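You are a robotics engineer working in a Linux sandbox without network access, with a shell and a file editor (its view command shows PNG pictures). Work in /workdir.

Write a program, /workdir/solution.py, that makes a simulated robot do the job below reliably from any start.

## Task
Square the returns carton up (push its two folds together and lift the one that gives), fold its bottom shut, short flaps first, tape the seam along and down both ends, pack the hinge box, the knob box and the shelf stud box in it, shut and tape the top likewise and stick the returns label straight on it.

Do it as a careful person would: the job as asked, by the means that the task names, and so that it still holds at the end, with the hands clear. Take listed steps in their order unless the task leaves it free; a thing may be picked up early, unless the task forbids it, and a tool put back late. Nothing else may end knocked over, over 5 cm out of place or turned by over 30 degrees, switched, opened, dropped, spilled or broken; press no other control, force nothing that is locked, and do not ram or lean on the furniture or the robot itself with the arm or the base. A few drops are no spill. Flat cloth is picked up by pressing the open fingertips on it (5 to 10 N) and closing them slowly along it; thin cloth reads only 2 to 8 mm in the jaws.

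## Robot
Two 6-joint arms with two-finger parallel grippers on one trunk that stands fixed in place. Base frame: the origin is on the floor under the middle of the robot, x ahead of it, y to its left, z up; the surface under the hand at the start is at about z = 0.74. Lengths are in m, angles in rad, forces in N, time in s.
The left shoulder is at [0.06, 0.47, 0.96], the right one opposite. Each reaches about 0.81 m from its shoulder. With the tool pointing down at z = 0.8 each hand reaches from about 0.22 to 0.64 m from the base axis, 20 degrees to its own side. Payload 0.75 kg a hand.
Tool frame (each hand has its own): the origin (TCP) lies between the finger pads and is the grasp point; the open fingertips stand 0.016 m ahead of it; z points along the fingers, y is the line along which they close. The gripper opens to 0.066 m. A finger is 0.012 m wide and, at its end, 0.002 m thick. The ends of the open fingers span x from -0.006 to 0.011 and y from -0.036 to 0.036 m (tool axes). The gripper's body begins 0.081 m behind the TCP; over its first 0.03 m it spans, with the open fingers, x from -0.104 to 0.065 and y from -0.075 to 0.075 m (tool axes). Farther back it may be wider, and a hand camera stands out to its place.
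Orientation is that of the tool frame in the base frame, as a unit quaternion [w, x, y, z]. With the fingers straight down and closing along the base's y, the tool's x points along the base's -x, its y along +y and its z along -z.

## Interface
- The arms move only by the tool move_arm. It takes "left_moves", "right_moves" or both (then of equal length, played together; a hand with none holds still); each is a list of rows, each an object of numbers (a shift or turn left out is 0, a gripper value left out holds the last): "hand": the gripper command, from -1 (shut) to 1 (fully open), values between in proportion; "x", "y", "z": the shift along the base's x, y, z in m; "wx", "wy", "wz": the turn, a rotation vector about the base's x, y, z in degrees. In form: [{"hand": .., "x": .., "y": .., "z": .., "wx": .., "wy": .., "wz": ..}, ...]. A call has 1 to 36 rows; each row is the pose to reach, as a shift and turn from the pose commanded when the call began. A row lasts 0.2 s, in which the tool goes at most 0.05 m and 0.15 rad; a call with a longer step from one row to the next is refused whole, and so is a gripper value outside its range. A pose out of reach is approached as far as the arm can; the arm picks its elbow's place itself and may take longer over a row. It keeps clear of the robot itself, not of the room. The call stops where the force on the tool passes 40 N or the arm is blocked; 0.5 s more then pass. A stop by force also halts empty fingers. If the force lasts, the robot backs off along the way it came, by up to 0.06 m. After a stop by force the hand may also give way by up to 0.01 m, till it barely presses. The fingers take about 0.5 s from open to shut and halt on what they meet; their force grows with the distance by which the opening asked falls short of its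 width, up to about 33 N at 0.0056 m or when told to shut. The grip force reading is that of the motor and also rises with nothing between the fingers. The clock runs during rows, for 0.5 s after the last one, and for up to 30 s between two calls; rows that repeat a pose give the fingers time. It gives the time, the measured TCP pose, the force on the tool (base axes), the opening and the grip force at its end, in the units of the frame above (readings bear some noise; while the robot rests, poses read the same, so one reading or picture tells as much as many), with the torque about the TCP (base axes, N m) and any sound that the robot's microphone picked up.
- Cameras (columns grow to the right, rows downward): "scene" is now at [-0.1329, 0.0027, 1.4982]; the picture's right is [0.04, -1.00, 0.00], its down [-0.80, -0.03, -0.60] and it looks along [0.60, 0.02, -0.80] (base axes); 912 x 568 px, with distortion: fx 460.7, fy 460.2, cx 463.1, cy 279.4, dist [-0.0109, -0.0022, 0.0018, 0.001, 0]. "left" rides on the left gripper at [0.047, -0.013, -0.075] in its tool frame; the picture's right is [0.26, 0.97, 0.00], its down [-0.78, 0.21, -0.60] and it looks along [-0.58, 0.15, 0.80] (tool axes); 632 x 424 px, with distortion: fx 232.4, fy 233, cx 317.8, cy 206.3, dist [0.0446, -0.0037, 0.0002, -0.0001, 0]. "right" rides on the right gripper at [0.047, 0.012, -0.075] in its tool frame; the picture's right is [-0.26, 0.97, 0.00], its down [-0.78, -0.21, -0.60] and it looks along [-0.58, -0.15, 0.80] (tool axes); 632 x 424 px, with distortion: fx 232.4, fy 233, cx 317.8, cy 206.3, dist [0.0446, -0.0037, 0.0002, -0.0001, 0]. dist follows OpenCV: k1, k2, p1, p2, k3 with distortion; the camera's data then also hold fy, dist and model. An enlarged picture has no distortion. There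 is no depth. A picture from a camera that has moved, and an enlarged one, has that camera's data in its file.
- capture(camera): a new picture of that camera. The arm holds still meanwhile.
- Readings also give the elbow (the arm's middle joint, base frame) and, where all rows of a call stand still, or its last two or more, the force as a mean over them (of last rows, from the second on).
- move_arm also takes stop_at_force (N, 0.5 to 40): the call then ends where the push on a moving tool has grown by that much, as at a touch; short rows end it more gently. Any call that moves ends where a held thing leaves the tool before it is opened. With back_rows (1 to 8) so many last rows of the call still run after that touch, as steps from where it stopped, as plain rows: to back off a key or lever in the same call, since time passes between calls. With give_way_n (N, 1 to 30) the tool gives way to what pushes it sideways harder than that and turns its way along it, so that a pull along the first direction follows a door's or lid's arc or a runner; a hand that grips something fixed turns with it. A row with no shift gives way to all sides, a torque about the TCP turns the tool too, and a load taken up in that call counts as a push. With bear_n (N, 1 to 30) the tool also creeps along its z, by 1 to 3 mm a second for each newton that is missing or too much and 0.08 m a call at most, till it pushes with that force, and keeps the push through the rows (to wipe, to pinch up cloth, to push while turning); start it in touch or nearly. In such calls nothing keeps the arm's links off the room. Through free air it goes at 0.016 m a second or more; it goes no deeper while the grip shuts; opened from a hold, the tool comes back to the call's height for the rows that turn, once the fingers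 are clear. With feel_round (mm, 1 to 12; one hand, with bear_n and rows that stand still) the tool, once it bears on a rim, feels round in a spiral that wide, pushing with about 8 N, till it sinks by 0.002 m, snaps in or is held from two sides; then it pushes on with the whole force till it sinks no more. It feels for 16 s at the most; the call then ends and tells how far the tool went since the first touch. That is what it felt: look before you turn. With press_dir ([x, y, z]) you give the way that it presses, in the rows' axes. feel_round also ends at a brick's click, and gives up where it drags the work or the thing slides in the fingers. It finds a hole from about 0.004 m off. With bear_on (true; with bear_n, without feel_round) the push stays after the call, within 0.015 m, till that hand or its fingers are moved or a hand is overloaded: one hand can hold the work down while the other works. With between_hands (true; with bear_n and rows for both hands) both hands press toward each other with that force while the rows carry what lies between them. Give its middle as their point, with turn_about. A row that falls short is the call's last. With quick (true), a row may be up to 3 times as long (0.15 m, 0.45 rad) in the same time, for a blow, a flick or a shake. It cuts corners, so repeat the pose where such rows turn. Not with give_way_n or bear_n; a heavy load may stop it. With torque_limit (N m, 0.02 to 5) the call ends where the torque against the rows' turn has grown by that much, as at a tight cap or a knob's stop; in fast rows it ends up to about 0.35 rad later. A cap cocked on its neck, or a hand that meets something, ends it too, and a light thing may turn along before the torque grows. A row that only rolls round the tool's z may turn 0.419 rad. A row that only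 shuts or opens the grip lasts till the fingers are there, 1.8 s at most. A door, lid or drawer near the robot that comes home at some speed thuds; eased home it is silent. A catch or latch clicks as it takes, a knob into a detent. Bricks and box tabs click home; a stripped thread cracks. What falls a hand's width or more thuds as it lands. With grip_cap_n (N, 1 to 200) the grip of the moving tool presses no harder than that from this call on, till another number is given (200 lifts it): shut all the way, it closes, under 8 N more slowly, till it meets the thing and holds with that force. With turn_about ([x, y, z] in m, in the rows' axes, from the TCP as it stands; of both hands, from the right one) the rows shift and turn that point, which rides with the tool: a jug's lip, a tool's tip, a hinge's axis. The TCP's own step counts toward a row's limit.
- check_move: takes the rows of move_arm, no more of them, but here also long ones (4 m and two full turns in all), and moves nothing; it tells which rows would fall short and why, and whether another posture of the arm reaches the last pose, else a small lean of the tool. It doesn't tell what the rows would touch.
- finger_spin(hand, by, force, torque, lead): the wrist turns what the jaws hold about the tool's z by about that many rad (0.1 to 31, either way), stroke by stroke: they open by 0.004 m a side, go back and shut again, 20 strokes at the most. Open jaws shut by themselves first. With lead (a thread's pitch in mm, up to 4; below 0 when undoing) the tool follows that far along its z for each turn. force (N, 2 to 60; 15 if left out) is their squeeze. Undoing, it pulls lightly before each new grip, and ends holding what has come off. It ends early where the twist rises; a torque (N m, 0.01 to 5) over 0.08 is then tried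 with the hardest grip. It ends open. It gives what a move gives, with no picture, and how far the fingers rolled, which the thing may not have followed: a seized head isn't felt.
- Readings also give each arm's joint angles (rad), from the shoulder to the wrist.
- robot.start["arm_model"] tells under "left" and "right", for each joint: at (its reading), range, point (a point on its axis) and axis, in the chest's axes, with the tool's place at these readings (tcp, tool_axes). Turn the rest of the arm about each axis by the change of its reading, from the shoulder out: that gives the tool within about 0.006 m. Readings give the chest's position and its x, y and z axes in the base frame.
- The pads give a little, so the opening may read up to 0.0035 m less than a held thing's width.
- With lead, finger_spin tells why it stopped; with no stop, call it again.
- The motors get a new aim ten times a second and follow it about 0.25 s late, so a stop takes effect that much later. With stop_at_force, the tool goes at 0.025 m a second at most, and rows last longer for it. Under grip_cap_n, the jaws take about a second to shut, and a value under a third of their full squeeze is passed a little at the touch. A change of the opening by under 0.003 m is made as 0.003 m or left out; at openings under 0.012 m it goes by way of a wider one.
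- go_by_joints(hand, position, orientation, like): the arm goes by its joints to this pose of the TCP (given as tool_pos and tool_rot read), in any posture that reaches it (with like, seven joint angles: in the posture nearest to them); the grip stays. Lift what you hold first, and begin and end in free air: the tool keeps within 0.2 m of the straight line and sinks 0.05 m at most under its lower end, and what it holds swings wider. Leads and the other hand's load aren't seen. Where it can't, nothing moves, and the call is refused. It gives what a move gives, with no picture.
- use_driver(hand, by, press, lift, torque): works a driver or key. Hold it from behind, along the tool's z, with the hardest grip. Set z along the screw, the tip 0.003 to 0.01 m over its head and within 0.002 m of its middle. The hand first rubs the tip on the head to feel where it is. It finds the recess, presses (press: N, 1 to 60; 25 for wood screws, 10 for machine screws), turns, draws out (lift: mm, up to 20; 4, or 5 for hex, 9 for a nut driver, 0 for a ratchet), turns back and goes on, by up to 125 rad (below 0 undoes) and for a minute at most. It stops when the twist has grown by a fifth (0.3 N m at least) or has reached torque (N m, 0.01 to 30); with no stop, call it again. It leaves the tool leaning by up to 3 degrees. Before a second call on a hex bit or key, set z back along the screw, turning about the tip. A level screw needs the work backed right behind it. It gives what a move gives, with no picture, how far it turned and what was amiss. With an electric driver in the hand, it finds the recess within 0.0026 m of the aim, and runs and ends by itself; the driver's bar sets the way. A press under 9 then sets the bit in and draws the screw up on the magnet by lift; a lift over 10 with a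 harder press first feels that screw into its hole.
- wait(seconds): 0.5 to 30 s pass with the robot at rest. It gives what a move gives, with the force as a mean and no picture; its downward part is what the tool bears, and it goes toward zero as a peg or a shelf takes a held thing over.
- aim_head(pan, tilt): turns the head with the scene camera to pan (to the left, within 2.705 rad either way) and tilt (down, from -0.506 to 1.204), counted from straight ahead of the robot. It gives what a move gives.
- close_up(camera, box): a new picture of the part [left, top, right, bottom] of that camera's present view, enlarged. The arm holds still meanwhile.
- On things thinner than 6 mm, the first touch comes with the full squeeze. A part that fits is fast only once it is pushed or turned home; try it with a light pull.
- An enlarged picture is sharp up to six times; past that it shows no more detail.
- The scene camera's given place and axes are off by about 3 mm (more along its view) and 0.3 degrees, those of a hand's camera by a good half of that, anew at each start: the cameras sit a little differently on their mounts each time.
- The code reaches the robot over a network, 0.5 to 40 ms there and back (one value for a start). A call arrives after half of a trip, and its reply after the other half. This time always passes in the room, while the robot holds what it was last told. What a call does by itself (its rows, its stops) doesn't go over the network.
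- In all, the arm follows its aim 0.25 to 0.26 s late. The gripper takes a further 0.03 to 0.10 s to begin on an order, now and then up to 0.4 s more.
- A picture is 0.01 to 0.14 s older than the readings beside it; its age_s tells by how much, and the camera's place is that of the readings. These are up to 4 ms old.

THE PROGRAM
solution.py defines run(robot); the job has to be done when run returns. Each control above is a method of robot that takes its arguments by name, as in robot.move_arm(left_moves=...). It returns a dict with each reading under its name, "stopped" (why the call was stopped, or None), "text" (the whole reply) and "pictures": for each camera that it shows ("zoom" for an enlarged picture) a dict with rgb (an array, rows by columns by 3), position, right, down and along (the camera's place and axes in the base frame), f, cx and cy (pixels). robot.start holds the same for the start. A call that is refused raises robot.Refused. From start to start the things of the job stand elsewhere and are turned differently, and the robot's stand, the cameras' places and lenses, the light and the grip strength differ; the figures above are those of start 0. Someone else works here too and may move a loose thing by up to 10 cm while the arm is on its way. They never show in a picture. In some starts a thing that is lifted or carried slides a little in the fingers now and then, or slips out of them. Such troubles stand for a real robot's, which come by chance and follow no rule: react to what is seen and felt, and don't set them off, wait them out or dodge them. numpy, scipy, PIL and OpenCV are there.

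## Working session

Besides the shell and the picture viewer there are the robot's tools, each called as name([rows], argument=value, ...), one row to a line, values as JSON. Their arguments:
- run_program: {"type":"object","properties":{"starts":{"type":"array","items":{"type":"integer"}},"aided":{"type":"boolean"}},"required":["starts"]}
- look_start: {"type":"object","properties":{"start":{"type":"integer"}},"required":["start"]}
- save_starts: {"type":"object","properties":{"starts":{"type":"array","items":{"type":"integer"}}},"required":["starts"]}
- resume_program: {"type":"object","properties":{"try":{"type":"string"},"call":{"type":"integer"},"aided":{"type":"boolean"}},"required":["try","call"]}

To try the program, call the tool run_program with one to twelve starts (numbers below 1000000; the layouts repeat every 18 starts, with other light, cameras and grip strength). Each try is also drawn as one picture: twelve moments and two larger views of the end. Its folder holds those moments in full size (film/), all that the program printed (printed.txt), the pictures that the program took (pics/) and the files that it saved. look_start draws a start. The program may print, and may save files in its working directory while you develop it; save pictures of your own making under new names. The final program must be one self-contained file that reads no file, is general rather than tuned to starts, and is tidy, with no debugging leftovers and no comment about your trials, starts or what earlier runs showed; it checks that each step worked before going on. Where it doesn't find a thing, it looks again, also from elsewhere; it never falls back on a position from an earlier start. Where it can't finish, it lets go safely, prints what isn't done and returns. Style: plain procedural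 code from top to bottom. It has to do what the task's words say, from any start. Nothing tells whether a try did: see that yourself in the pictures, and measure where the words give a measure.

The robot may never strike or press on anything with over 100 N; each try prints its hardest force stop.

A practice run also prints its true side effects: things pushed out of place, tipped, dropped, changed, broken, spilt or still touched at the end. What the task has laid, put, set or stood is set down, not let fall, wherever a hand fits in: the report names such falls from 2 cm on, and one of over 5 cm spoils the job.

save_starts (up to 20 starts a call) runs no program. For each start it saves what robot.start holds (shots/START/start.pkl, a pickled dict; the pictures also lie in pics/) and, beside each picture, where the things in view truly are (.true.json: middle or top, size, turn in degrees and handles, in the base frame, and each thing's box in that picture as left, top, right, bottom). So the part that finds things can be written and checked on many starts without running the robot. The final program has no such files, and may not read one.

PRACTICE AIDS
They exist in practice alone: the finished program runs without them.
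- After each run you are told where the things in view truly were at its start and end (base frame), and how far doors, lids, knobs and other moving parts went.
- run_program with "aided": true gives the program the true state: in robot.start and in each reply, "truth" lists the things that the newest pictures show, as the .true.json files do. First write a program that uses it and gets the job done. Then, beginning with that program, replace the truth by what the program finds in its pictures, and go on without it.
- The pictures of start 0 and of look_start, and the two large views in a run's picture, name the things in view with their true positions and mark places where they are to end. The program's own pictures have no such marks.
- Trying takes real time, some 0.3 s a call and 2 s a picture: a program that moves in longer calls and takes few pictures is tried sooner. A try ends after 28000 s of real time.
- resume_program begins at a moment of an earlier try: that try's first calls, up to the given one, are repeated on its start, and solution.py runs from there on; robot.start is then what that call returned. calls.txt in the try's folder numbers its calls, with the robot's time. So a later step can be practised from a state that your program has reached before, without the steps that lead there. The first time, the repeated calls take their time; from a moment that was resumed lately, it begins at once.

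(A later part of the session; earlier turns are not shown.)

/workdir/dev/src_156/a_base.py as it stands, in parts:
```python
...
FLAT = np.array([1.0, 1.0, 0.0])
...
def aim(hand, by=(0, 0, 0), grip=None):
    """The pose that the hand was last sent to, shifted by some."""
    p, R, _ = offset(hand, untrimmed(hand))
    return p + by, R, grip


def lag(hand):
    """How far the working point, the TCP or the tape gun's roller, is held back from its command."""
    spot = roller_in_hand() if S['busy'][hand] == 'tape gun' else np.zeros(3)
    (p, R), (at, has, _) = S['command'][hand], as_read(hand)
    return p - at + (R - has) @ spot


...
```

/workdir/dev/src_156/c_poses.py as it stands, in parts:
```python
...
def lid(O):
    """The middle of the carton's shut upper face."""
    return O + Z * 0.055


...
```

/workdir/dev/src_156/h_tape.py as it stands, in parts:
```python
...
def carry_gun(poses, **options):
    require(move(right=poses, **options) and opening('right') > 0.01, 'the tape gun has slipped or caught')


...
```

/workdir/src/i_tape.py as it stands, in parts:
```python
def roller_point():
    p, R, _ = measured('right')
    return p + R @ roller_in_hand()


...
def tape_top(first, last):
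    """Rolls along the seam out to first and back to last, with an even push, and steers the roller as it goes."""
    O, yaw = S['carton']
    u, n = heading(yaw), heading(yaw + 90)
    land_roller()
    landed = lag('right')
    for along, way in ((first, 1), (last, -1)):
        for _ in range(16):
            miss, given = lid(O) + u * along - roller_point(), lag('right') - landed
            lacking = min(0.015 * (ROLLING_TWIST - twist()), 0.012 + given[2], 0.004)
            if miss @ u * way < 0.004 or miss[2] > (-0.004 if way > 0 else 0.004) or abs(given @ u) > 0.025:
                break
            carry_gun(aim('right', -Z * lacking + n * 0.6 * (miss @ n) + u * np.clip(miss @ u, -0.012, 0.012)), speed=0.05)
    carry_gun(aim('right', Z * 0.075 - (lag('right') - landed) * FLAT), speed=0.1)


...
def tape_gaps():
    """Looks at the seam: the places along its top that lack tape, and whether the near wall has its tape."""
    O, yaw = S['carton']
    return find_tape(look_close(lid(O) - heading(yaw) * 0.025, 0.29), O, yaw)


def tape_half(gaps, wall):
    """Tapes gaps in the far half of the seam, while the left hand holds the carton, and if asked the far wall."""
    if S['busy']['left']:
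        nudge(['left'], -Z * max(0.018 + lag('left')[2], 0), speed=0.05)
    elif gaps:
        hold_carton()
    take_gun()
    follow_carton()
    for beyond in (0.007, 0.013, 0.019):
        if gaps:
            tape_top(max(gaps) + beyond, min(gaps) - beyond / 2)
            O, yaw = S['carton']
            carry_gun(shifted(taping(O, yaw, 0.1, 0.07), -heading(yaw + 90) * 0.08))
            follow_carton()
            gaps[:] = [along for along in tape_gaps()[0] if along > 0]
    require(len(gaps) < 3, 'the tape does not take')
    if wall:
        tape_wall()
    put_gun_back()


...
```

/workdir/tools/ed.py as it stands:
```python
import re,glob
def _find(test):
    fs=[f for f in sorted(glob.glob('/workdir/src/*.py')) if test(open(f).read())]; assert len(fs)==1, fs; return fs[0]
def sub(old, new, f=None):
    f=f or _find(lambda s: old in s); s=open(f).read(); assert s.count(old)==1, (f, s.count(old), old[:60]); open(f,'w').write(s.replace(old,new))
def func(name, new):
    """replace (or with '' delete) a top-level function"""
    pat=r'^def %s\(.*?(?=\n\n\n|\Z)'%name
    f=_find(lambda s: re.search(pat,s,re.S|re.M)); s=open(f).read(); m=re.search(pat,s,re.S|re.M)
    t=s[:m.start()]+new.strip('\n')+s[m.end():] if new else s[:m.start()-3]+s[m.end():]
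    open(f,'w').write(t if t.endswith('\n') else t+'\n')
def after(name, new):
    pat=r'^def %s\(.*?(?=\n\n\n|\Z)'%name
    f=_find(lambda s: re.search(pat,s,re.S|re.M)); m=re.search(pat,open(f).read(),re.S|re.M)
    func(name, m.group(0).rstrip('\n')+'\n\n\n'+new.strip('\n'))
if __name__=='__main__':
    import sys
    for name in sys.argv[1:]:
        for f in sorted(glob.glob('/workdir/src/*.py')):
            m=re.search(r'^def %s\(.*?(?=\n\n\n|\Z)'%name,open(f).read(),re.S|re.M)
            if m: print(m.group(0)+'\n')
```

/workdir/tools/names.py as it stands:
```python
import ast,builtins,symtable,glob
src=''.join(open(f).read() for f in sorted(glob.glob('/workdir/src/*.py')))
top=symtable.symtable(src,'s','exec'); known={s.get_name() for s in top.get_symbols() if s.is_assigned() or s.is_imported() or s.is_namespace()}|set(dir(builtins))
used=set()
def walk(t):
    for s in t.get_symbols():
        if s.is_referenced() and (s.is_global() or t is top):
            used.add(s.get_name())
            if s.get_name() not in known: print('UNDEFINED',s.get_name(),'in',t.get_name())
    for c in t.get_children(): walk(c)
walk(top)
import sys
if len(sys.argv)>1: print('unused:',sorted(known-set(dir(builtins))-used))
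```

```bash
cd /workdir && PYTHONPATH=tools python3 - <<'P'
from ed import *
sub('''    """Rolls along the seam out to first and back to last, with an even push, and steers the roller as it goes."""''',
'''    """Rolls along the seam out to first and back to last, with an even push, steering as it goes. Gives where it ended."""''')
sub("""    carry_gun(aim('right', Z * 0.075 - (lag('right') - landed) * FLAT), speed=0.1)
""","""    reached = (roller_point() - lid(O)) @ u
    carry_gun(aim('right', Z * 0.075 - (lag('right') - landed) * FLAT), speed=0.1)
    return reached
""")
sub("""            tape_top(max(gaps) + beyond, min(gaps) - beyond / 2)
""","""            missed = tape_top(max(gaps) + beyond, min(gaps) - beyond / 2) - 0.006
""")
sub("""            gaps[:] = [along for along in tape_gaps()[0] if along > 0]
""","""            gaps[:] = [along for along in gaps if along < missed] + [along for along in tape_gaps()[0] if along > max(missed, 0)]
""")
P
python3 tools/ed.py find_tape; grep -B4 -A3 "STOP #917" runs/150_start41/log.txt | cut -c1-170; grep -B4 -A3 "STOP #510" runs/150_start42/log.txt | cut -c1-170; sed -n '505,511p' runs/150_start42/calls.txt | tr '\n' ';';  sed -n '912,918p' runs/150_start41/calls.txt | tr '\n' ';'; for s in $(ls runs | grep -E '^(156)'); do echo $s $(grep "   tape #\|MARK.*tape_seam" runs/$s/log.txt | awk '{ if ($1=="MARK") printf "|| "; else printf "%s%s ", substr($3,6), ($6=="True")?"w":""}'); done
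```

```text
def find_tape(picture, O, yaw):
    """The places along the seam that are seen to be bare, and whether tape runs down the near wall."""
    u, n = heading(yaw), heading(yaw + 90)

    def bare(point, run):
        points = np.array([[point + run * a + n * b for a in (-0.004, 0, 0.004)] for b in np.linspace(-0.018, 0.018, 10)])
        tape, card = (sample(picture, mask, points).sum() for mask in (picture['orange'], picture['card'] & ~picture['orange']))
        return card > max(tape, 4)

    gaps = [along for along in SEAM_SPOTS if bare(lid(O) + u * along, u)]
    return gaps, not any(bare(lid(O) - u * HALF_LONG - Z * down, Z) for down in (0.016, 0.037))

   raised flap False  th87.4 bb=90 bt=75 fb=90 ft=87 lb=90 lt=96 rb=90 rt=89 
MARK 903 fold_long t=1064 real=1601 O[0.433 0.013 0.792] y167.0 t[-0. -0.  1.] th87.4 bb=90 bt=75 fb=90 ft=87 lb=90 lt=96 rb=90 rt=89 
   gun [ 0.526 -0.549] 38 no truth 1
   gun by hand [ 0.527 -0.55 ] 38 err [4. 7.] 0.3
   STOP #917 stopped in row 1 (right hand): the force on the tool passed its limit at 40 N (the readings are from after the stop); the commanded pose is now the measured 
   gripped o19.5 miss[-1 -4 -3] lag0 F4
    #918 [ 285 -507  -36] lag[ 5  0 17] F[ 3 -1 -7] M0.22 o19.5 TRUE [ 298. -490.  -38.] t44 sw-10 C[-2. -6.] -1
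MARK 918 take_gun t=1086 real=1646 O[0.433 0.013 0.792] y167.0 t[-0. -0.  1.] th87.4 bb=90 bt=74 fb=90 ft=82 lb=90 lt=96 rb=90 rt=89 
   carton #488 [ 0.386 -0.017] -19.6 [] m0.98 err [ 5. -1.] 0.4  th89.5 bb=90 fb=90 lb=92 rb=92 
   carton #491 [ 0.386 -0.017] -19.5 [] m0.95 err [ 5. -1.] 0.5  th89.5 bb=90 fb=90 lb=92 rb=92 
   gun [ 0.445 -0.407] 16 err [ 7. -1.] -0.4 1
   gun by hand [ 0.446 -0.407] 16 err [ 8. -1.] 0.0
   STOP #510 stopped in row 1 (right hand): the force on the tool passed its limit at 40 N (the readings are from after the stop); the commanded pose is now the measured 
Trying again, because the fingers have missed the handle of the tape gun
   gun [ 0.442 -0.394] 17 err [ 6. -0.] -0.7 1
   gun by hand [ 0.444 -0.395] 17 err [ 8. -1.] -0.8
505 593.8 s move_arm;506 594.5 s move_arm;507 595.3 s move_arm;508 596.0 s move_arm;509 596.8 s move_arm;510 597.5 s move_arm;511 599.6 s wait;912 1075.8 s move_arm;913 1076.5 s move_arm;914 1077.3 s move_arm;915 1078.0 s move_arm;916 1078.8 s move_arm;917 1079.6 s move_arm;918 1086.2 s move_arm;156_start44 ##### ##### #####w #####w #####w || ..... ##### ##### #####w #####w #####w ||
156_start49 ##### ##### #####w #####w #####w || ..... ##### ##### #####w #####w #####w ||
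156_start52 ##### ##### #####w #####w #####w || ..... ##### ##### #####w #####w #####w ||
156_start54 ##### ##### ####.w #####w #####w #####w || ..... #.### #.### #.### ..### ..... ..... ..### ..###w .#### #####w #####w ##### #####w ||
156_start57 ##### ##### #####w #####w #####w || ..... ..### #####
156_start61 ##### ##### #####w #####w #####w || ..... ##### ##### #####w #####w #####w ||
156_start64 ....# ##### ##### ..###w #####w #####w #####w || ..... ##### ##### ...##w #####w #####w #####w ||
156_start66 ##### ##### #####w #####w #####w || ..... ##### ##### #####w #####w #####w ||
156_start68 ##### ##### #####w #####w #####w || ..... ##### .#### #####w #####w #####w #####w ||
156_start73 ##### ##### ...##w #####w #####w #####w || ..... ##### ....# .....w .....w ...##w #####w #####w #####w #####w ||
156_start76 ##### ##### #####w #####w #####w || ..... ##### ##### #####w #####w #####w ||
156_start81 ##### ##### #####w #####w #####w || ..... ##### ##### #####w #####w #####w ||
```

```bash
cd /workdir && cat b.sh && ls src && wc -l src/*.py
```

```text
#!/bin/bash
# b.sh [-r rundir call] 'plan code'  : dev build (src + harness);  b.sh final : the real program
cd /workdir
if [ "$1" = "final" ]; then cat src/*.py > solution.py; python3 -m py_compile solution.py && echo built final; exit; fi
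python3 - "$@" <<'P'
import sys,pickle,base64,zlib,glob
a=sys.argv[1:]; B=0; ST=[]
while a and a[0]=='-r':
    st=pickle.load(open(sorted(glob.glob('runs/%s*'%a[1]))[0]+'/states.pkl','rb'))[int(a[2])]; d=pickle.loads(st); r=d['reading']
    d.setdefault('misses',{'flap':0,'label':0}); st=pickle.dumps(d)
    if 'drawings' not in d:
        d['drawings']=pickle.load(open('dev/drawings.pkl','rb'))[int(a[1].split('start')[1])]; st=pickle.dumps(d)
    ST.append((int(a[2]),[float(v) for v in list(r['left_tool_pos'])+list(r['right_tool_pos'])+[r['t']/1000]],base64.b64encode(zlib.compress(st)).decode())); a=a[3:]
trace='get_bearings hang_gun shift_box drag_flat push_folds stand_up make_square lay_short_flaps sink_short_flaps arrange fold_short fold_long take_gun put_gun_back tape_seam turn_over spread_flaps pack_box take_label stick_label'
src=''.join(open(f).read() for f in sorted(glob.glob('src/*.py')))
open('solution.py','w').write(src+'\n_BASE = %d; _STATE = %r; _PLAN = %r; _TRACE = %r\n'%(B,ST,a[0] if a else '',trace)+open('dev/harness.py').read())
P
python3 -c "exec(open('solution.py').read())" && python3 tools/names.py && echo built
a_base.py
b_vision.py
c_poses.py
d_places.py
e_find.py
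f_boxes.py
g_bottom.py
h_tape.py
i_tape.py
j_pack.py
k_label.py
z_run.py
   496 src/a_base.py
   445 src/b_vision.py
   278 src/c_poses.py
   114 src/d_places.py
   209 src/e_find.py
   165 src/f_boxes.py
   333 src/g_bottom.py
   105 src/h_tape.py
   161 src/i_tape.py
    42 src/j_pack.py
    66 src/k_label.py
    97 src/z_run.py
  2511 total
```

```bash
cd /workdir && diff -r dev/src_156 src; python3 tools/names.py u
```

```text
diff -r dev/src_156/b_vision.py src/b_vision.py
324c324,325
<     for colour in ('blue', 'orange'):
---
>     carton = draw(picture, S.get('carton panels', np.zeros((0, 4, 3)))) > 0
>     for colour, other in (('blue', False), ('orange', carton | draw(picture, S['drawings']))):
326c327
<                  for mask in patches(morph(picture[colour] > draw(picture, S['drawings']), cv2.MORPH_OPEN, 3), 8)]
---
>                  for mask in patches(morph(picture[colour] > other, cv2.MORPH_OPEN, 3), 8)]
342c343
<             if 0.08 < np.linalg.norm(front - back) < 0.2 and hull(mask).sum() > 0.25 * draw(picture, placed(head, face)(*guesses[0])).sum():
---
>             if 0.07 < np.linalg.norm(front - back) < 0.2 and hull(mask).sum() > 0.25 * draw(picture, placed(head, face)(*guesses[0])).sum():
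344c345
<                                               (hull(handle), picture['dark'] | picture['card'] * (face != 1), placed('handle', face))],
---
>                                               (hull(handle), picture['dark'] | carton, placed('handle', face))],
diff -r dev/src_156/e_find.py src/e_find.py
92c92
<     S['carton'], S['carton shape'] = (O, yaw), shape
---
>     S['carton'], S['carton shape'], S['carton panels'] = (O, yaw), shape, shape @ turn(Z, yaw).T + O * FLAT
diff -r dev/src_156/i_tape.py src/i_tape.py
42c42
<     """Rolls along the seam out to first and back to last, with an even push, and steers the roller as it goes."""
---
>     """Rolls along the seam out to first and back to last, with an even push, steering as it goes. Gives where it ended."""
53a54
>     reached = (roller_point() - lid(O)) @ u
54a56
>     return reached
104c106,110
<     carry_gun([taping(O, yaw, *spot) for spot in ((0.15, -0.04, WALL_TILT), (0.15, 0.05, WALL_TILT), (0.08, 0.08, 95))], speed=0.1)
---
>     for above in (-0.04, 0.05):
>         carry_gun(taping(O, yaw, 0.15, above, WALL_TILT), speed=0.1)
>         settle(['right'])
>     require(roller_point()[2] > lid(O)[2] + 0.015, 'the roller has caught on the carton')
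>     carry_gun(taping(O, yaw, 0.08, 0.08, 95), speed=0.1)
124c130
<             tape_top(max(gaps) + beyond, min(gaps) - beyond / 2)
---
>             missed = tape_top(max(gaps) + beyond, min(gaps) - beyond / 2) - 0.006
128c134
<             gaps[:] = [along for along in tape_gaps()[0] if along > 0]
---
>             gaps[:] = [along for along in gaps if along < missed] + [along for along in tape_gaps()[0] if along > max(missed, 0)]
unused: ['run']
```

```bash
cd /workdir && cat src/a_base.py
```

```text
"""Squares up, packs, tapes and labels a returns carton with two arms.

Lengths are in metres and angles in degrees, joint angles in radians. A pose is
(TCP position, tool axes as columns, gripper command or None). For the carton,
u runs along its seam and n points to the left of u. A step that cannot go on
raises RuntimeError; run() then lets go and prints what is left undone.
"""
import cv2
import numpy as np
from scipy.optimize import least_squares, minimize
from scipy.spatial.transform import Rotation

X, Y, Z = np.eye(3)
FLAT = np.array([1.0, 1.0, 0.0])
HANDS = ('left', 'right')
SIDE = {'left': 1, 'right': -1}
TABLE = 0.74

# The arm: upper arm, forearm, wrist to TCP, and the bend in the upper arm.
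UPPER, FORE, TOOL, BEND = 0.3059, 0.3, 0.2, 0.1974
REACH = 0.601
TIP = np.array([0.0, 0.0, 0.016])
TIP_EDGE = np.array([0.011, 0.0, 0.016])
FINGERTIP = np.array([0.001, 0.0338, 0.015])
FINGER_END = np.array([(s * x, y, z) for s in (1, -1) for x, y, z in (
    (0.003, 0.033, 0.016), (0.003, 0.0348, 0.016), (0.0145, 0.033, -0.02), (0.0145, 0.0465, -0.02))])
GRIPPER = np.array(
    [(x, s * y, z) for s in (1, -1) for x, y, z in (
        (0.03, 0.075, -0.081), (-0.03, 0.075, -0.081), (0.03, 0.075, -0.105), (-0.03, 0.075, -0.105),
        (0, 0.075, -0.081), (0.065, 0.025, -0.075), (-0.104, 0.022, -0.081), (-0.12, 0.022, -0.14), (-0.065, 0.022, -0.1),
        (0.04, 0.04, -0.16), (0.04, 0.04, -0.23), (-0.04, 0.04, -0.23))])
FINGERS = np.array(
    [(x, s * y, z) for s in (1, -1) for x, y, z in (
        (0.002, 0.003, 0.016), (0.002, 0.013, -0.02), (0.025, 0.018, -0.055), (-0.025, 0.018, -0.055))])

# The robot, its last readings, the commanded poses and all that has been seen.
S = {}


# ---------------------------------------------------------------- geometry

def vec(*values):
    return np.array(values, float)


def unit(v):
    return np.asarray(v, float) / np.linalg.norm(v)


def sin(degrees):
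    return np.sin(np.radians(degrees))


def cos(degrees):
    return np.cos(np.radians(degrees))


def heading(degrees):
    return vec(cos(degrees), sin(degrees), 0)


def bearing(v):
    return np.degrees(np.arctan2(v[1], v[0]))


def wrap(degrees, period=360):
    return (degrees + period / 2) % period - period / 2


def turn(axis, degrees):
    return Rotation.from_rotvec(unit(axis) * np.radians(degrees)).as_matrix()


def turn_between(a, b):
    """Rotation vector (radians) that takes axes a to axes b."""
    return Rotation.from_matrix(b @ a.T).as_rotvec()


def part_turn(a, b, share):
    return Rotation.from_rotvec(turn_between(a, b) * share).as_matrix() @ a


def at_height(p, z):
    return vec(p[0], p[1], z)


def axes(z, x):
    """Tool axes with the fingers along z and the tool's x as near to x as can be."""
    z = unit(z)
    x = unit(x - z * (x @ z))
    return np.column_stack([x, np.cross(z, x), z])


def leaning(way, lean):
    """Fingers down, tipped by lean toward the level direction way, closing across it."""
    return axes(way * sin(lean) - Z * cos(lean), -way * cos(lean) - Z * sin(lean))


def tip_at(point, R, grip=None, spot=TIP):
    """The pose that puts a spot of the tool on a point."""
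    return point - R @ spot, R, grip


def shifted(pose, by):
    return pose[0] + by, pose[1], pose[2]


def gripping(pose, grip):
    return pose[0], pose[1], grip


def jaws(width):
    """Gripper command for an opening."""
    return float(np.clip(width / 0.033 - 1, -1, 1))


# ------------------------------------------------- kinematics and clearance

def shoulder(hand):
    return vec(0.06, 0.47 * SIDE[hand], 0.96)


def joints(hand, P, R):
    """Azimuth, the slopes of upper arm and forearm and the three wrist angles; and the wrist's distance."""
    wrist = P - TOOL * R[..., 2] - shoulder(hand)
    reach = np.linalg.norm(wrist, axis=-1)
    d = np.clip(reach, 0.05, UPPER + FORE - 1e-4)
    azimuth = np.arctan2(wrist[..., 1], wrist[..., 0])
    slope = np.arctan2(np.hypot(wrist[..., 0], wrist[..., 1]), wrist[..., 2])
    upper = slope - np.arccos((UPPER ** 2 + d * d - FORE ** 2) / (2 * UPPER * d))
    fore = slope + np.arccos((FORE ** 2 + d * d - UPPER ** 2) / (2 * FORE * d))
    base = Rotation.from_euler('ZY', np.stack([azimuth, fore], -1).reshape(-1, 2)).as_matrix()
    M = np.swapaxes(base.reshape(azimuth.shape + (3, 3)), -1, -2) @ R
    return np.stack([azimuth, upper, fore, np.arctan2(M[..., 1, 2], M[..., 0, 2]),
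                     np.arccos(np.clip(M[..., 2, 2], -1, 1)), np.arctan2(M[..., 2, 1], -M[..., 2, 0])], -1), reach


def tool_poses(hand, q):
    R = (Rotation.from_euler('ZY', q[:, [0, 2]]) * Rotation.from_euler('ZYZ', q[:, 3:])).as_matrix()
    out = UPPER * np.sin(q[:, 1]) + FORE * np.sin(q[:, 2])
    up = UPPER * np.cos(q[:, 1]) + FORE * np.cos(q[:, 2])
    return shoulder(hand) + np.stack([out * np.cos(q[:, 0]), out * np.sin(q[:, 0]), up], -1) + TOOL * R[..., 2], R


def block(centre, yaw, length, width, top):
    """An obstacle that stands on the table."""
    return vec(centre[0], centre[1], yaw, length / 2, width / 2, top)


def distance(points, blocks):
    """Distance of each point from the nearest block, below zero inside."""
    nearest = np.full(points.shape[:-1], 1.0)
    for x, y, yaw, a, b, top in blocks:
        dx, dy = points[..., 0] - x, points[..., 1] - y
        gaps = np.stack([np.abs(dx * cos(yaw) + dy * sin(yaw)) - a,
                         np.abs(dy * cos(yaw) - dx * sin(yaw)) - b, points[..., 2] - top])
        nearest = np.minimum(nearest, np.sqrt((np.maximum(gaps, 0) ** 2).sum(0)) + np.minimum(gaps.max(0), 0))
    return nearest


def clearance(points, blocks, shifts):
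    """Least distance of the points from the blocks, up to 0.04, for each level shift of them all."""
    least = np.full(len(shifts), 0.04)
    for one in blocks:
        low = points[points[:, 2] < one[5] + 0.04]
        if len(low) and len(shifts):
            least = np.minimum(least, distance(low + shifts[:, None], [one]).min(1))
    return least


def obstacles(*but):
    return [b for name, blocks in S['blocks'].items() if name not in but for b in blocks]


def hand_points(poses, load=()):
    """Points on the gripper, and on what it holds, for each pose."""
    clouds = []
    for p, R, grip in poses:
        fingers = FINGERS + np.sign(FINGERS) * Y * 0.0165 * (1 + (1 if grip is None else grip))
        clouds.append(p + np.vstack([GRIPPER, fingers, np.reshape(load, (-1, 3))]) @ R.T)
    return np.array(clouds)


def ease(hand, poses, blocks=(), shifts=np.zeros((1, 3)), load=()):
    """Least margin of the poses to the arm's limits and to the blocks, for each shift of them all."""
    P = np.array([pose[0] for pose in poses]) + shifts[:, None]
    q, reach = joints(hand, P, np.array([pose[1] for pose in poses]))
    margin = np.min([REACH - reach, reach - 0.206, 0.15 * (3.0 - np.abs(q[..., 3])),
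                     0.15 * (3.0 - np.abs(q[..., 5])), 0.15 * (2.17 - q[..., 4]), 0.15 * (q[..., 4] - 0.15),
                     0.15 * (1.21 + BEND - q[..., 1])], axis=(0, 2))
    hopeful = margin > -0.02
    points = hand_points(poses, load).reshape(-1, 3)
    margin[hopeful] = np.minimum(margin[hopeful], clearance(points, blocks, shifts[hopeful]))
    return margin


def easiest(hand, ways, blocks, enough=0.02):
    """The margin of the way, a list of poses, that suits the arm best, and its number; earlier ones go first."""
    margins = [min(ease(hand, way, blocks)[0], enough) for way in ways]
    return max(margins), int(np.argmax(margins))


# ------------------------------------------------------------------ motion

def require(condition, trouble):
    if not condition:
        raise RuntimeError(trouble)


def call(control, **arguments):
    robot = S['robot']
    try:
        reply = getattr(robot, control)(**arguments)
    except robot.Refused as refusal:
        raise RuntimeError('the robot refused %s: %s' % (control, refusal))
    if 'left_tool_pos' in reply:
        S['reading'] = reply
    return reply


def as_read(hand):
    w, x, y, z = S['reading'][hand + '_tool_rot']
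    return vec(*S['reading'][hand + '_tool_pos']), Rotation.from_quat([x, y, z, w]).as_matrix(), None


def offset(hand, pose, sign=1):
    """Where the hand truly is when its motors read this pose; with sign -1, what they read when it is there."""
    q = joints(hand, *pose[:2])[0]
    P, R = tool_poses(hand, np.array([q, q + sign * S['joint offsets'][hand]]))
    return pose[0] + P[1] - P[0], R[1], pose[2]


def measured(hand):
    return offset(hand, as_read(hand))


def opening(hand):
    return S['reading'][hand + '_opening']


def force(hand):
    return vec(*S['reading'][hand + '_contact_force'])


def untrimmed(hand):
    (p, R), (dp, dR) = S['command'][hand], S['trim'][hand]
    return p - dp, dR.T @ R, None


def aim(hand, by=(0, 0, 0), grip=None):
    """The pose that the hand was last sent to, shifted by some."""
    p, R, _ = offset(hand, untrimmed(hand))
    return p + by, R, grip


def lag(hand):
    """How far the working point, the TCP or the tape gun's roller, is held back from its command."""
    spot = roller_in_hand() if S['busy'][hand] == 'tape gun' else np.zeros(3)
    (p, R), (at, has, _) = S['command'][hand], as_read(hand)
    return p - at + (R - has) @ spot


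def within_reach(hand, p, R):
    wrist = p - TOOL * R[:, 2] - shoulder(hand)
    return p - wrist * max(1 - (REACH - 0.004) / np.linalg.norm(wrist), 0)


def take_stock(hands, fell_short):
    """After a stop the command is the measured pose; after a row that fell short it has to be set so."""
    for hand in hands:
        S['command'][hand], S['trim'][hand] = as_read(hand)[:2], (np.zeros(3), np.eye(3))
        if fell_short:
            try:
                call('go_by_joints', hand=hand, position=list(S['reading'][hand + '_tool_pos']),
                     orientation=list(S['reading'][hand + '_tool_rot']), like=list(S['reading'][hand + '_joint angles']))
            except RuntimeError as refusal:
                print(refusal)


def drive(ways, speed=0.2, spin=40, **options):
    """Takes the hands through poses, as their motors read them, straight and in step. False if they stopped short."""
    rows = {hand: [] for hand in ways}
    last = {hand: S['command'][hand] for hand in ways}
    for i in range(max(map(len, ways.values()))):
        goals = {}
        for hand, way in ways.items():
            p, R, grip = way[min(i, len(way) - 1)]
            R = S['trim'][hand][1] @ R
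            goals[hand] = within_reach(hand, p + S['trim'][hand][0], R), R, grip
        steps = max(1, int(np.ceil(5 * max(
            max(np.linalg.norm(p - last[hand][0]) / speed,
                np.degrees(np.linalg.norm(turn_between(last[hand][1], R))) / spin)
            for hand, (p, R, _) in goals.items()) - 1e-6)))
        for hand, (p, R, grip) in goals.items():
            p0, R0 = last[hand]
            rows[hand] += [(p0 + (p - p0) * k / steps, part_turn(R0, R, k / steps), grip) for k in range(1, steps + 1)]
            last[hand] = p, R
    for first in range(0, max(map(len, rows.values())), 36):
        arguments = {}
        for hand in ways:
            p0, R0 = S['command'][hand]
            arguments[hand + '_moves'] = [
                dict(zip(('x', 'y', 'z', 'wx', 'wy', 'wz'), np.r_[p - p0, np.degrees(turn_between(R0, R))].tolist()),
                     **({} if grip is None else {'hand': float(grip)}))
                for p, R, grip in rows[hand][first:first + 36]]
        reply = call('move_arm', **arguments, **options)
        S['stopped'] = reply['stopped']
        if reply['stopped'] or 'short by' in reply['text']:
            take_stock(HANDS if reply['stopped'] else ways, not reply['stopped'])
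            return False
        for hand in ways:
            S['command'][hand] = rows[hand][first:first + 36][-1][:2]
    return True


def move(left=None, right=None, **options):
    """Takes each hand to a pose or through a list of them."""
    return drive({hand: [offset(hand, pose, -1) for pose in (way if isinstance(way, list) else [way])]
                  for hand, way in zip(HANDS, (left, right)) if way}, **options)


def move_both(pairs, **options):
    return move([pair[0] for pair in pairs], [pair[1] for pair in pairs], **options)


def nudge(hands, by, **options):
    return move(**{hand: aim(hand, by) for hand in hands}, **options)


def grip(hands, command, squeeze=200):
    return move(**{hand: [aim(hand, grip=command)] * 5 for hand in hands}, grip_cap_n=squeeze)


def retrim(hand, dp, dR=np.eye(3)):
    """Adds to the offset that the hand's later poses get, and gives the pose to send it to anew."""
    goal = aim(hand)
    S['trim'][hand] = S['trim'][hand][0] + dp, dR @ S['trim'][hand][1]
    return goal


def settle(hands):
    """Trims the command until the soft arm reads where it was sent."""
    for _ in range(2):
        goals = {}
        for hand in hands:
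            (p, R, _), (at, has, _) = aim(hand), measured(hand)
            if np.linalg.norm(p - at) > 0.003 or np.linalg.norm(turn_between(has, R)) > 0.03:
                goals[hand] = retrim(hand, np.clip(p - at, -0.035, 0.035), R @ has.T)
        if not goals:
            return
        move(**goals)


def ease_off():
    """Drops what made up for a load; what stays makes up for the arms' own weight."""
    for hand in HANDS:
        S['trim'][hand] = Z * 0.008, S['trim'][hand][1]


def relief(hand, most):
    """The lift that eases a hand which bears down with more than this force."""
    return Z * 0.0003 * max(force(hand)[2] - most, 0)


def bear_through(pairs, most):
    """Takes both hands through their poses under a load, making up for their give. False if that passes most."""
    for pair in pairs:
        if not move_both([pair], speed=0.06) or max(np.linalg.norm(lag(hand)) for hand in HANDS) > most:
            return False
        for hand in HANDS:
            retrim(hand, 0.7 * (aim(hand)[0] - measured(hand)[0]))
    return True


def lower(hand, pose, slack=0.009):
    """Feels its way down to a pose, making up for the arm's drift. False if something holds the hand up."""
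    for _ in range(16):
        miss = pose[0] - measured(hand)[0]
        if miss[2] > -0.002 or lag(hand)[2] < -0.015 or force(hand)[2] > 18:
            break
        move(**{hand: (aim(hand)[0] + miss * FLAT * 0.7 + Z * max(miss[2], -0.009), pose[1], None)}, speed=0.05)
    retrim(hand, aim(hand)[0] - measured(hand)[0])
    return miss[2] > -slack


def posture(hand, pose, bent_back=False):
    """Joint angles for a pose, with the wrist bent the usual way or back."""
    q = joints(hand, *pose[:2])[0]
    return np.r_[q[:3], q[3] - np.pi * np.sign(q[3]), -q[4], q[5] - np.pi * np.sign(q[5])] if bent_back else q


def swing(hand, a, b):
    """Poses, a row apart, from one posture to another with all joints turning evenly."""
    P, R = tool_poses(hand, np.linspace(a, b, 101))
    turns = Rotation.from_matrix(R[1:] @ np.swapaxes(R[:-1], 1, 2)).magnitude()
    rows = np.cumsum(np.r_[0, np.maximum(np.linalg.norm(np.diff(P, axis=0), axis=1) / 0.045, turns / 0.14)])
    shares = np.interp(np.linspace(0, rows[-1], int(rows[-1]) + 2)[1:], rows, np.linspace(0, 1, 101))
    return [(p, R, None) for p, R in zip(*tool_poses(hand, a + np.outer(shares, b - a)))]


def raised(hand, pose, by):
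    """The pose lifted, and drawn in toward the shoulder as far as the reach demands."""
    wrist = pose[0] + Z * by - TOOL * pose[1][:, 2] - shoulder(hand)
    excess = np.hypot(*wrist[:2]) - np.sqrt(max((REACH - 0.005 - 0.15 * by) ** 2 - wrist[2] ** 2, 0.04))
    return shifted(pose, Z * by - unit(wrist * FLAT) * max(excess, 0)) if by else pose


def route(hand, goal):
    """A way to the goal over all obstacles: back and up as far as needed, across and down."""
    start, load, bent_back = untrimmed(hand), S['load'][hand], S['reading'][hand + '_joint angles'][5] < 0
    blocks = obstacles() + [block(X, 0, 4, 4, TABLE)]
    room = lambda clouds: distance(clouds, blocks).min(1)
    thirds = lambda rows: np.concatenate([rows[:-1] + np.diff(rows, axis=0) * k / 3 for k in (1, 2, 3)])
    lifts = ((0, 0), (0.05, 0), (0.04, 0.04), (0.1, 0), (0.1, 0.04), (0.17, 0), (0.16, 0.04), (0.25, 0))
    best = None
    for ends in sorted(((a, b) for a in lifts for b in lifts), key=np.sum):
        over = [raised(hand, shifted(pose, -back * pose[1][:, 2]), up) for pose, (up, back) in zip((start, goal), ends)]
        stations = [posture(hand, start, bent_back), posture(hand, over[0], bent_back),
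                    posture(hand, over[1]), posture(hand, goal)]
        way = [start] + [pose for a, b in zip(stations, stations[1:]) if (a != b).any() for pose in swing(hand, a, b)] + [goal]
        places = thirds(np.array([pose[0] for pose in way]))
        wanted = [room(hand_points([pose], load)) - 0.004 + 0.25 * np.linalg.norm((places - pose[0]) * FLAT, axis=1)
                  for pose in (start, goal)]
        trailing = np.clip(places[:, 2] - max(start[0][2], goal[0][2]), 0, 0.028)[:, None, None] * Z
        lack = np.maximum(np.minimum(np.minimum(*wanted), 0.03) - room(thirds(hand_points(way, load)) - trailing), 0)
        fault = np.linalg.norm(lack) - 3 * min(ease(hand, over)[0] + 0.02, 0)
        if best is None or fault < best[0] - 0.002:
            best = fault, way
        if fault < 0.002:
            break
    return [gripping(pose, goal[2]) for pose in best[1][1:]]


def travel(left=None, right=None, exact=True):
    """Brings the hands to poses in free air; where an arm falls short of a row, it goes on from there."""
    goals = {hand: goal for hand, goal in zip(HANDS, (left, right)) if goal}
    for _ in range(3):
        for hand in goals:
            S['trim'][hand] = Z * (GUN_SAG if S['busy'][hand] == 'tape gun' else 0), np.eye(3)
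        if drive({hand: route(hand, offset(hand, goal, -1)) for hand, goal in goals.items()}, 0.24, 42):
            return settle(goals if exact else [])
        require(not any(word in str(S['stopped']) for word in ('force', 'something')), 'an arm has met something on its way')
    require(all(np.linalg.norm(measured(hand)[0] - goal[0]) < 0.025 for hand, goal in goals.items()), 'an arm falls short')


def rest_pose(hand):
    out = heading(35 * SIDE[hand])
    return at_height(shoulder(hand) + out * 0.27, 1.03), leaning(out, 0), 1


def stand_clear(hands=HANDS):
    if hands:
        travel(**{hand: rest_pose(hand) for hand in hands}, exact=False)


def press(hands, depth, most=0.1, hardest=20):
    """Lowers the hands from free air until each has stalled and is held back by depth. False if one meets nothing.

    An arm at rest may stick for the first 0.02 of its command, so that much is not taken for a touch.
    """
    held, step = {hand: -0.02 for hand in hands}, max(depth / 2, 0.004)
    while most > 0:
        steps = {hand: np.clip(depth - held[hand], 0.003, step) for hand in hands
                 if (held[hand] < depth - 0.001 or lag(hand)[2] > -depth / 2) and force(hand)[2] < hardest}
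        if not steps:
            return True
        before, most = {hand: lag(hand)[2] for hand in steps}, most - max(steps.values())
        if not move(**{hand: aim(hand, -Z * steps[hand]) for hand in steps}, speed=0.05):
            break
        for hand in steps:
            grown = before[hand] - lag(hand)[2]
            held[hand] = held[hand] + grown if grown > steps[hand] * 0.45 or held[hand] > 0.006 else 0
    return False


def pinch_between(way, depth):
    """Brings the hands together, the right one along way, until what is between them holds them back by depth."""
    held = 0
    for _ in range(8):
        before = (lag('right') - lag('left')) @ way
        move(aim('left', -way * 0.003), aim('right', way * 0.003), speed=0.05)
        grown = (lag('right') - lag('left')) @ way - before
        held = held + grown if grown > 0.0036 or held > 0.005 else 0
        if held > depth:
            return


def start_up(robot):
    S.update(robot=robot, reading=robot.start, load={hand: () for hand in HANDS},
             busy={hand: None for hand in HANDS}, misses={'flap': 0, 'label': 0})
    S['gun in hand'], S['gun astray'], S['flaps'] = GUN_AS_TAKEN, False, (0, 0)
    S['eye offsets'], S['joint offsets'] = np.zeros(6), {hand: np.zeros(6) for hand in HANDS}
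    S['command'] = {hand: as_read(hand)[:2] for hand in HANDS}
    S['trim'] = {hand: (np.zeros(3), np.eye(3)) for hand in HANDS}
    S['blocks'] = {'robot': [block((-0.1, 0), 0, 0.578, 1.4, 0.834)]
                   + [block(shoulder(hand), 0, 0.14, 0.14, 1.0) for hand in HANDS]}
```

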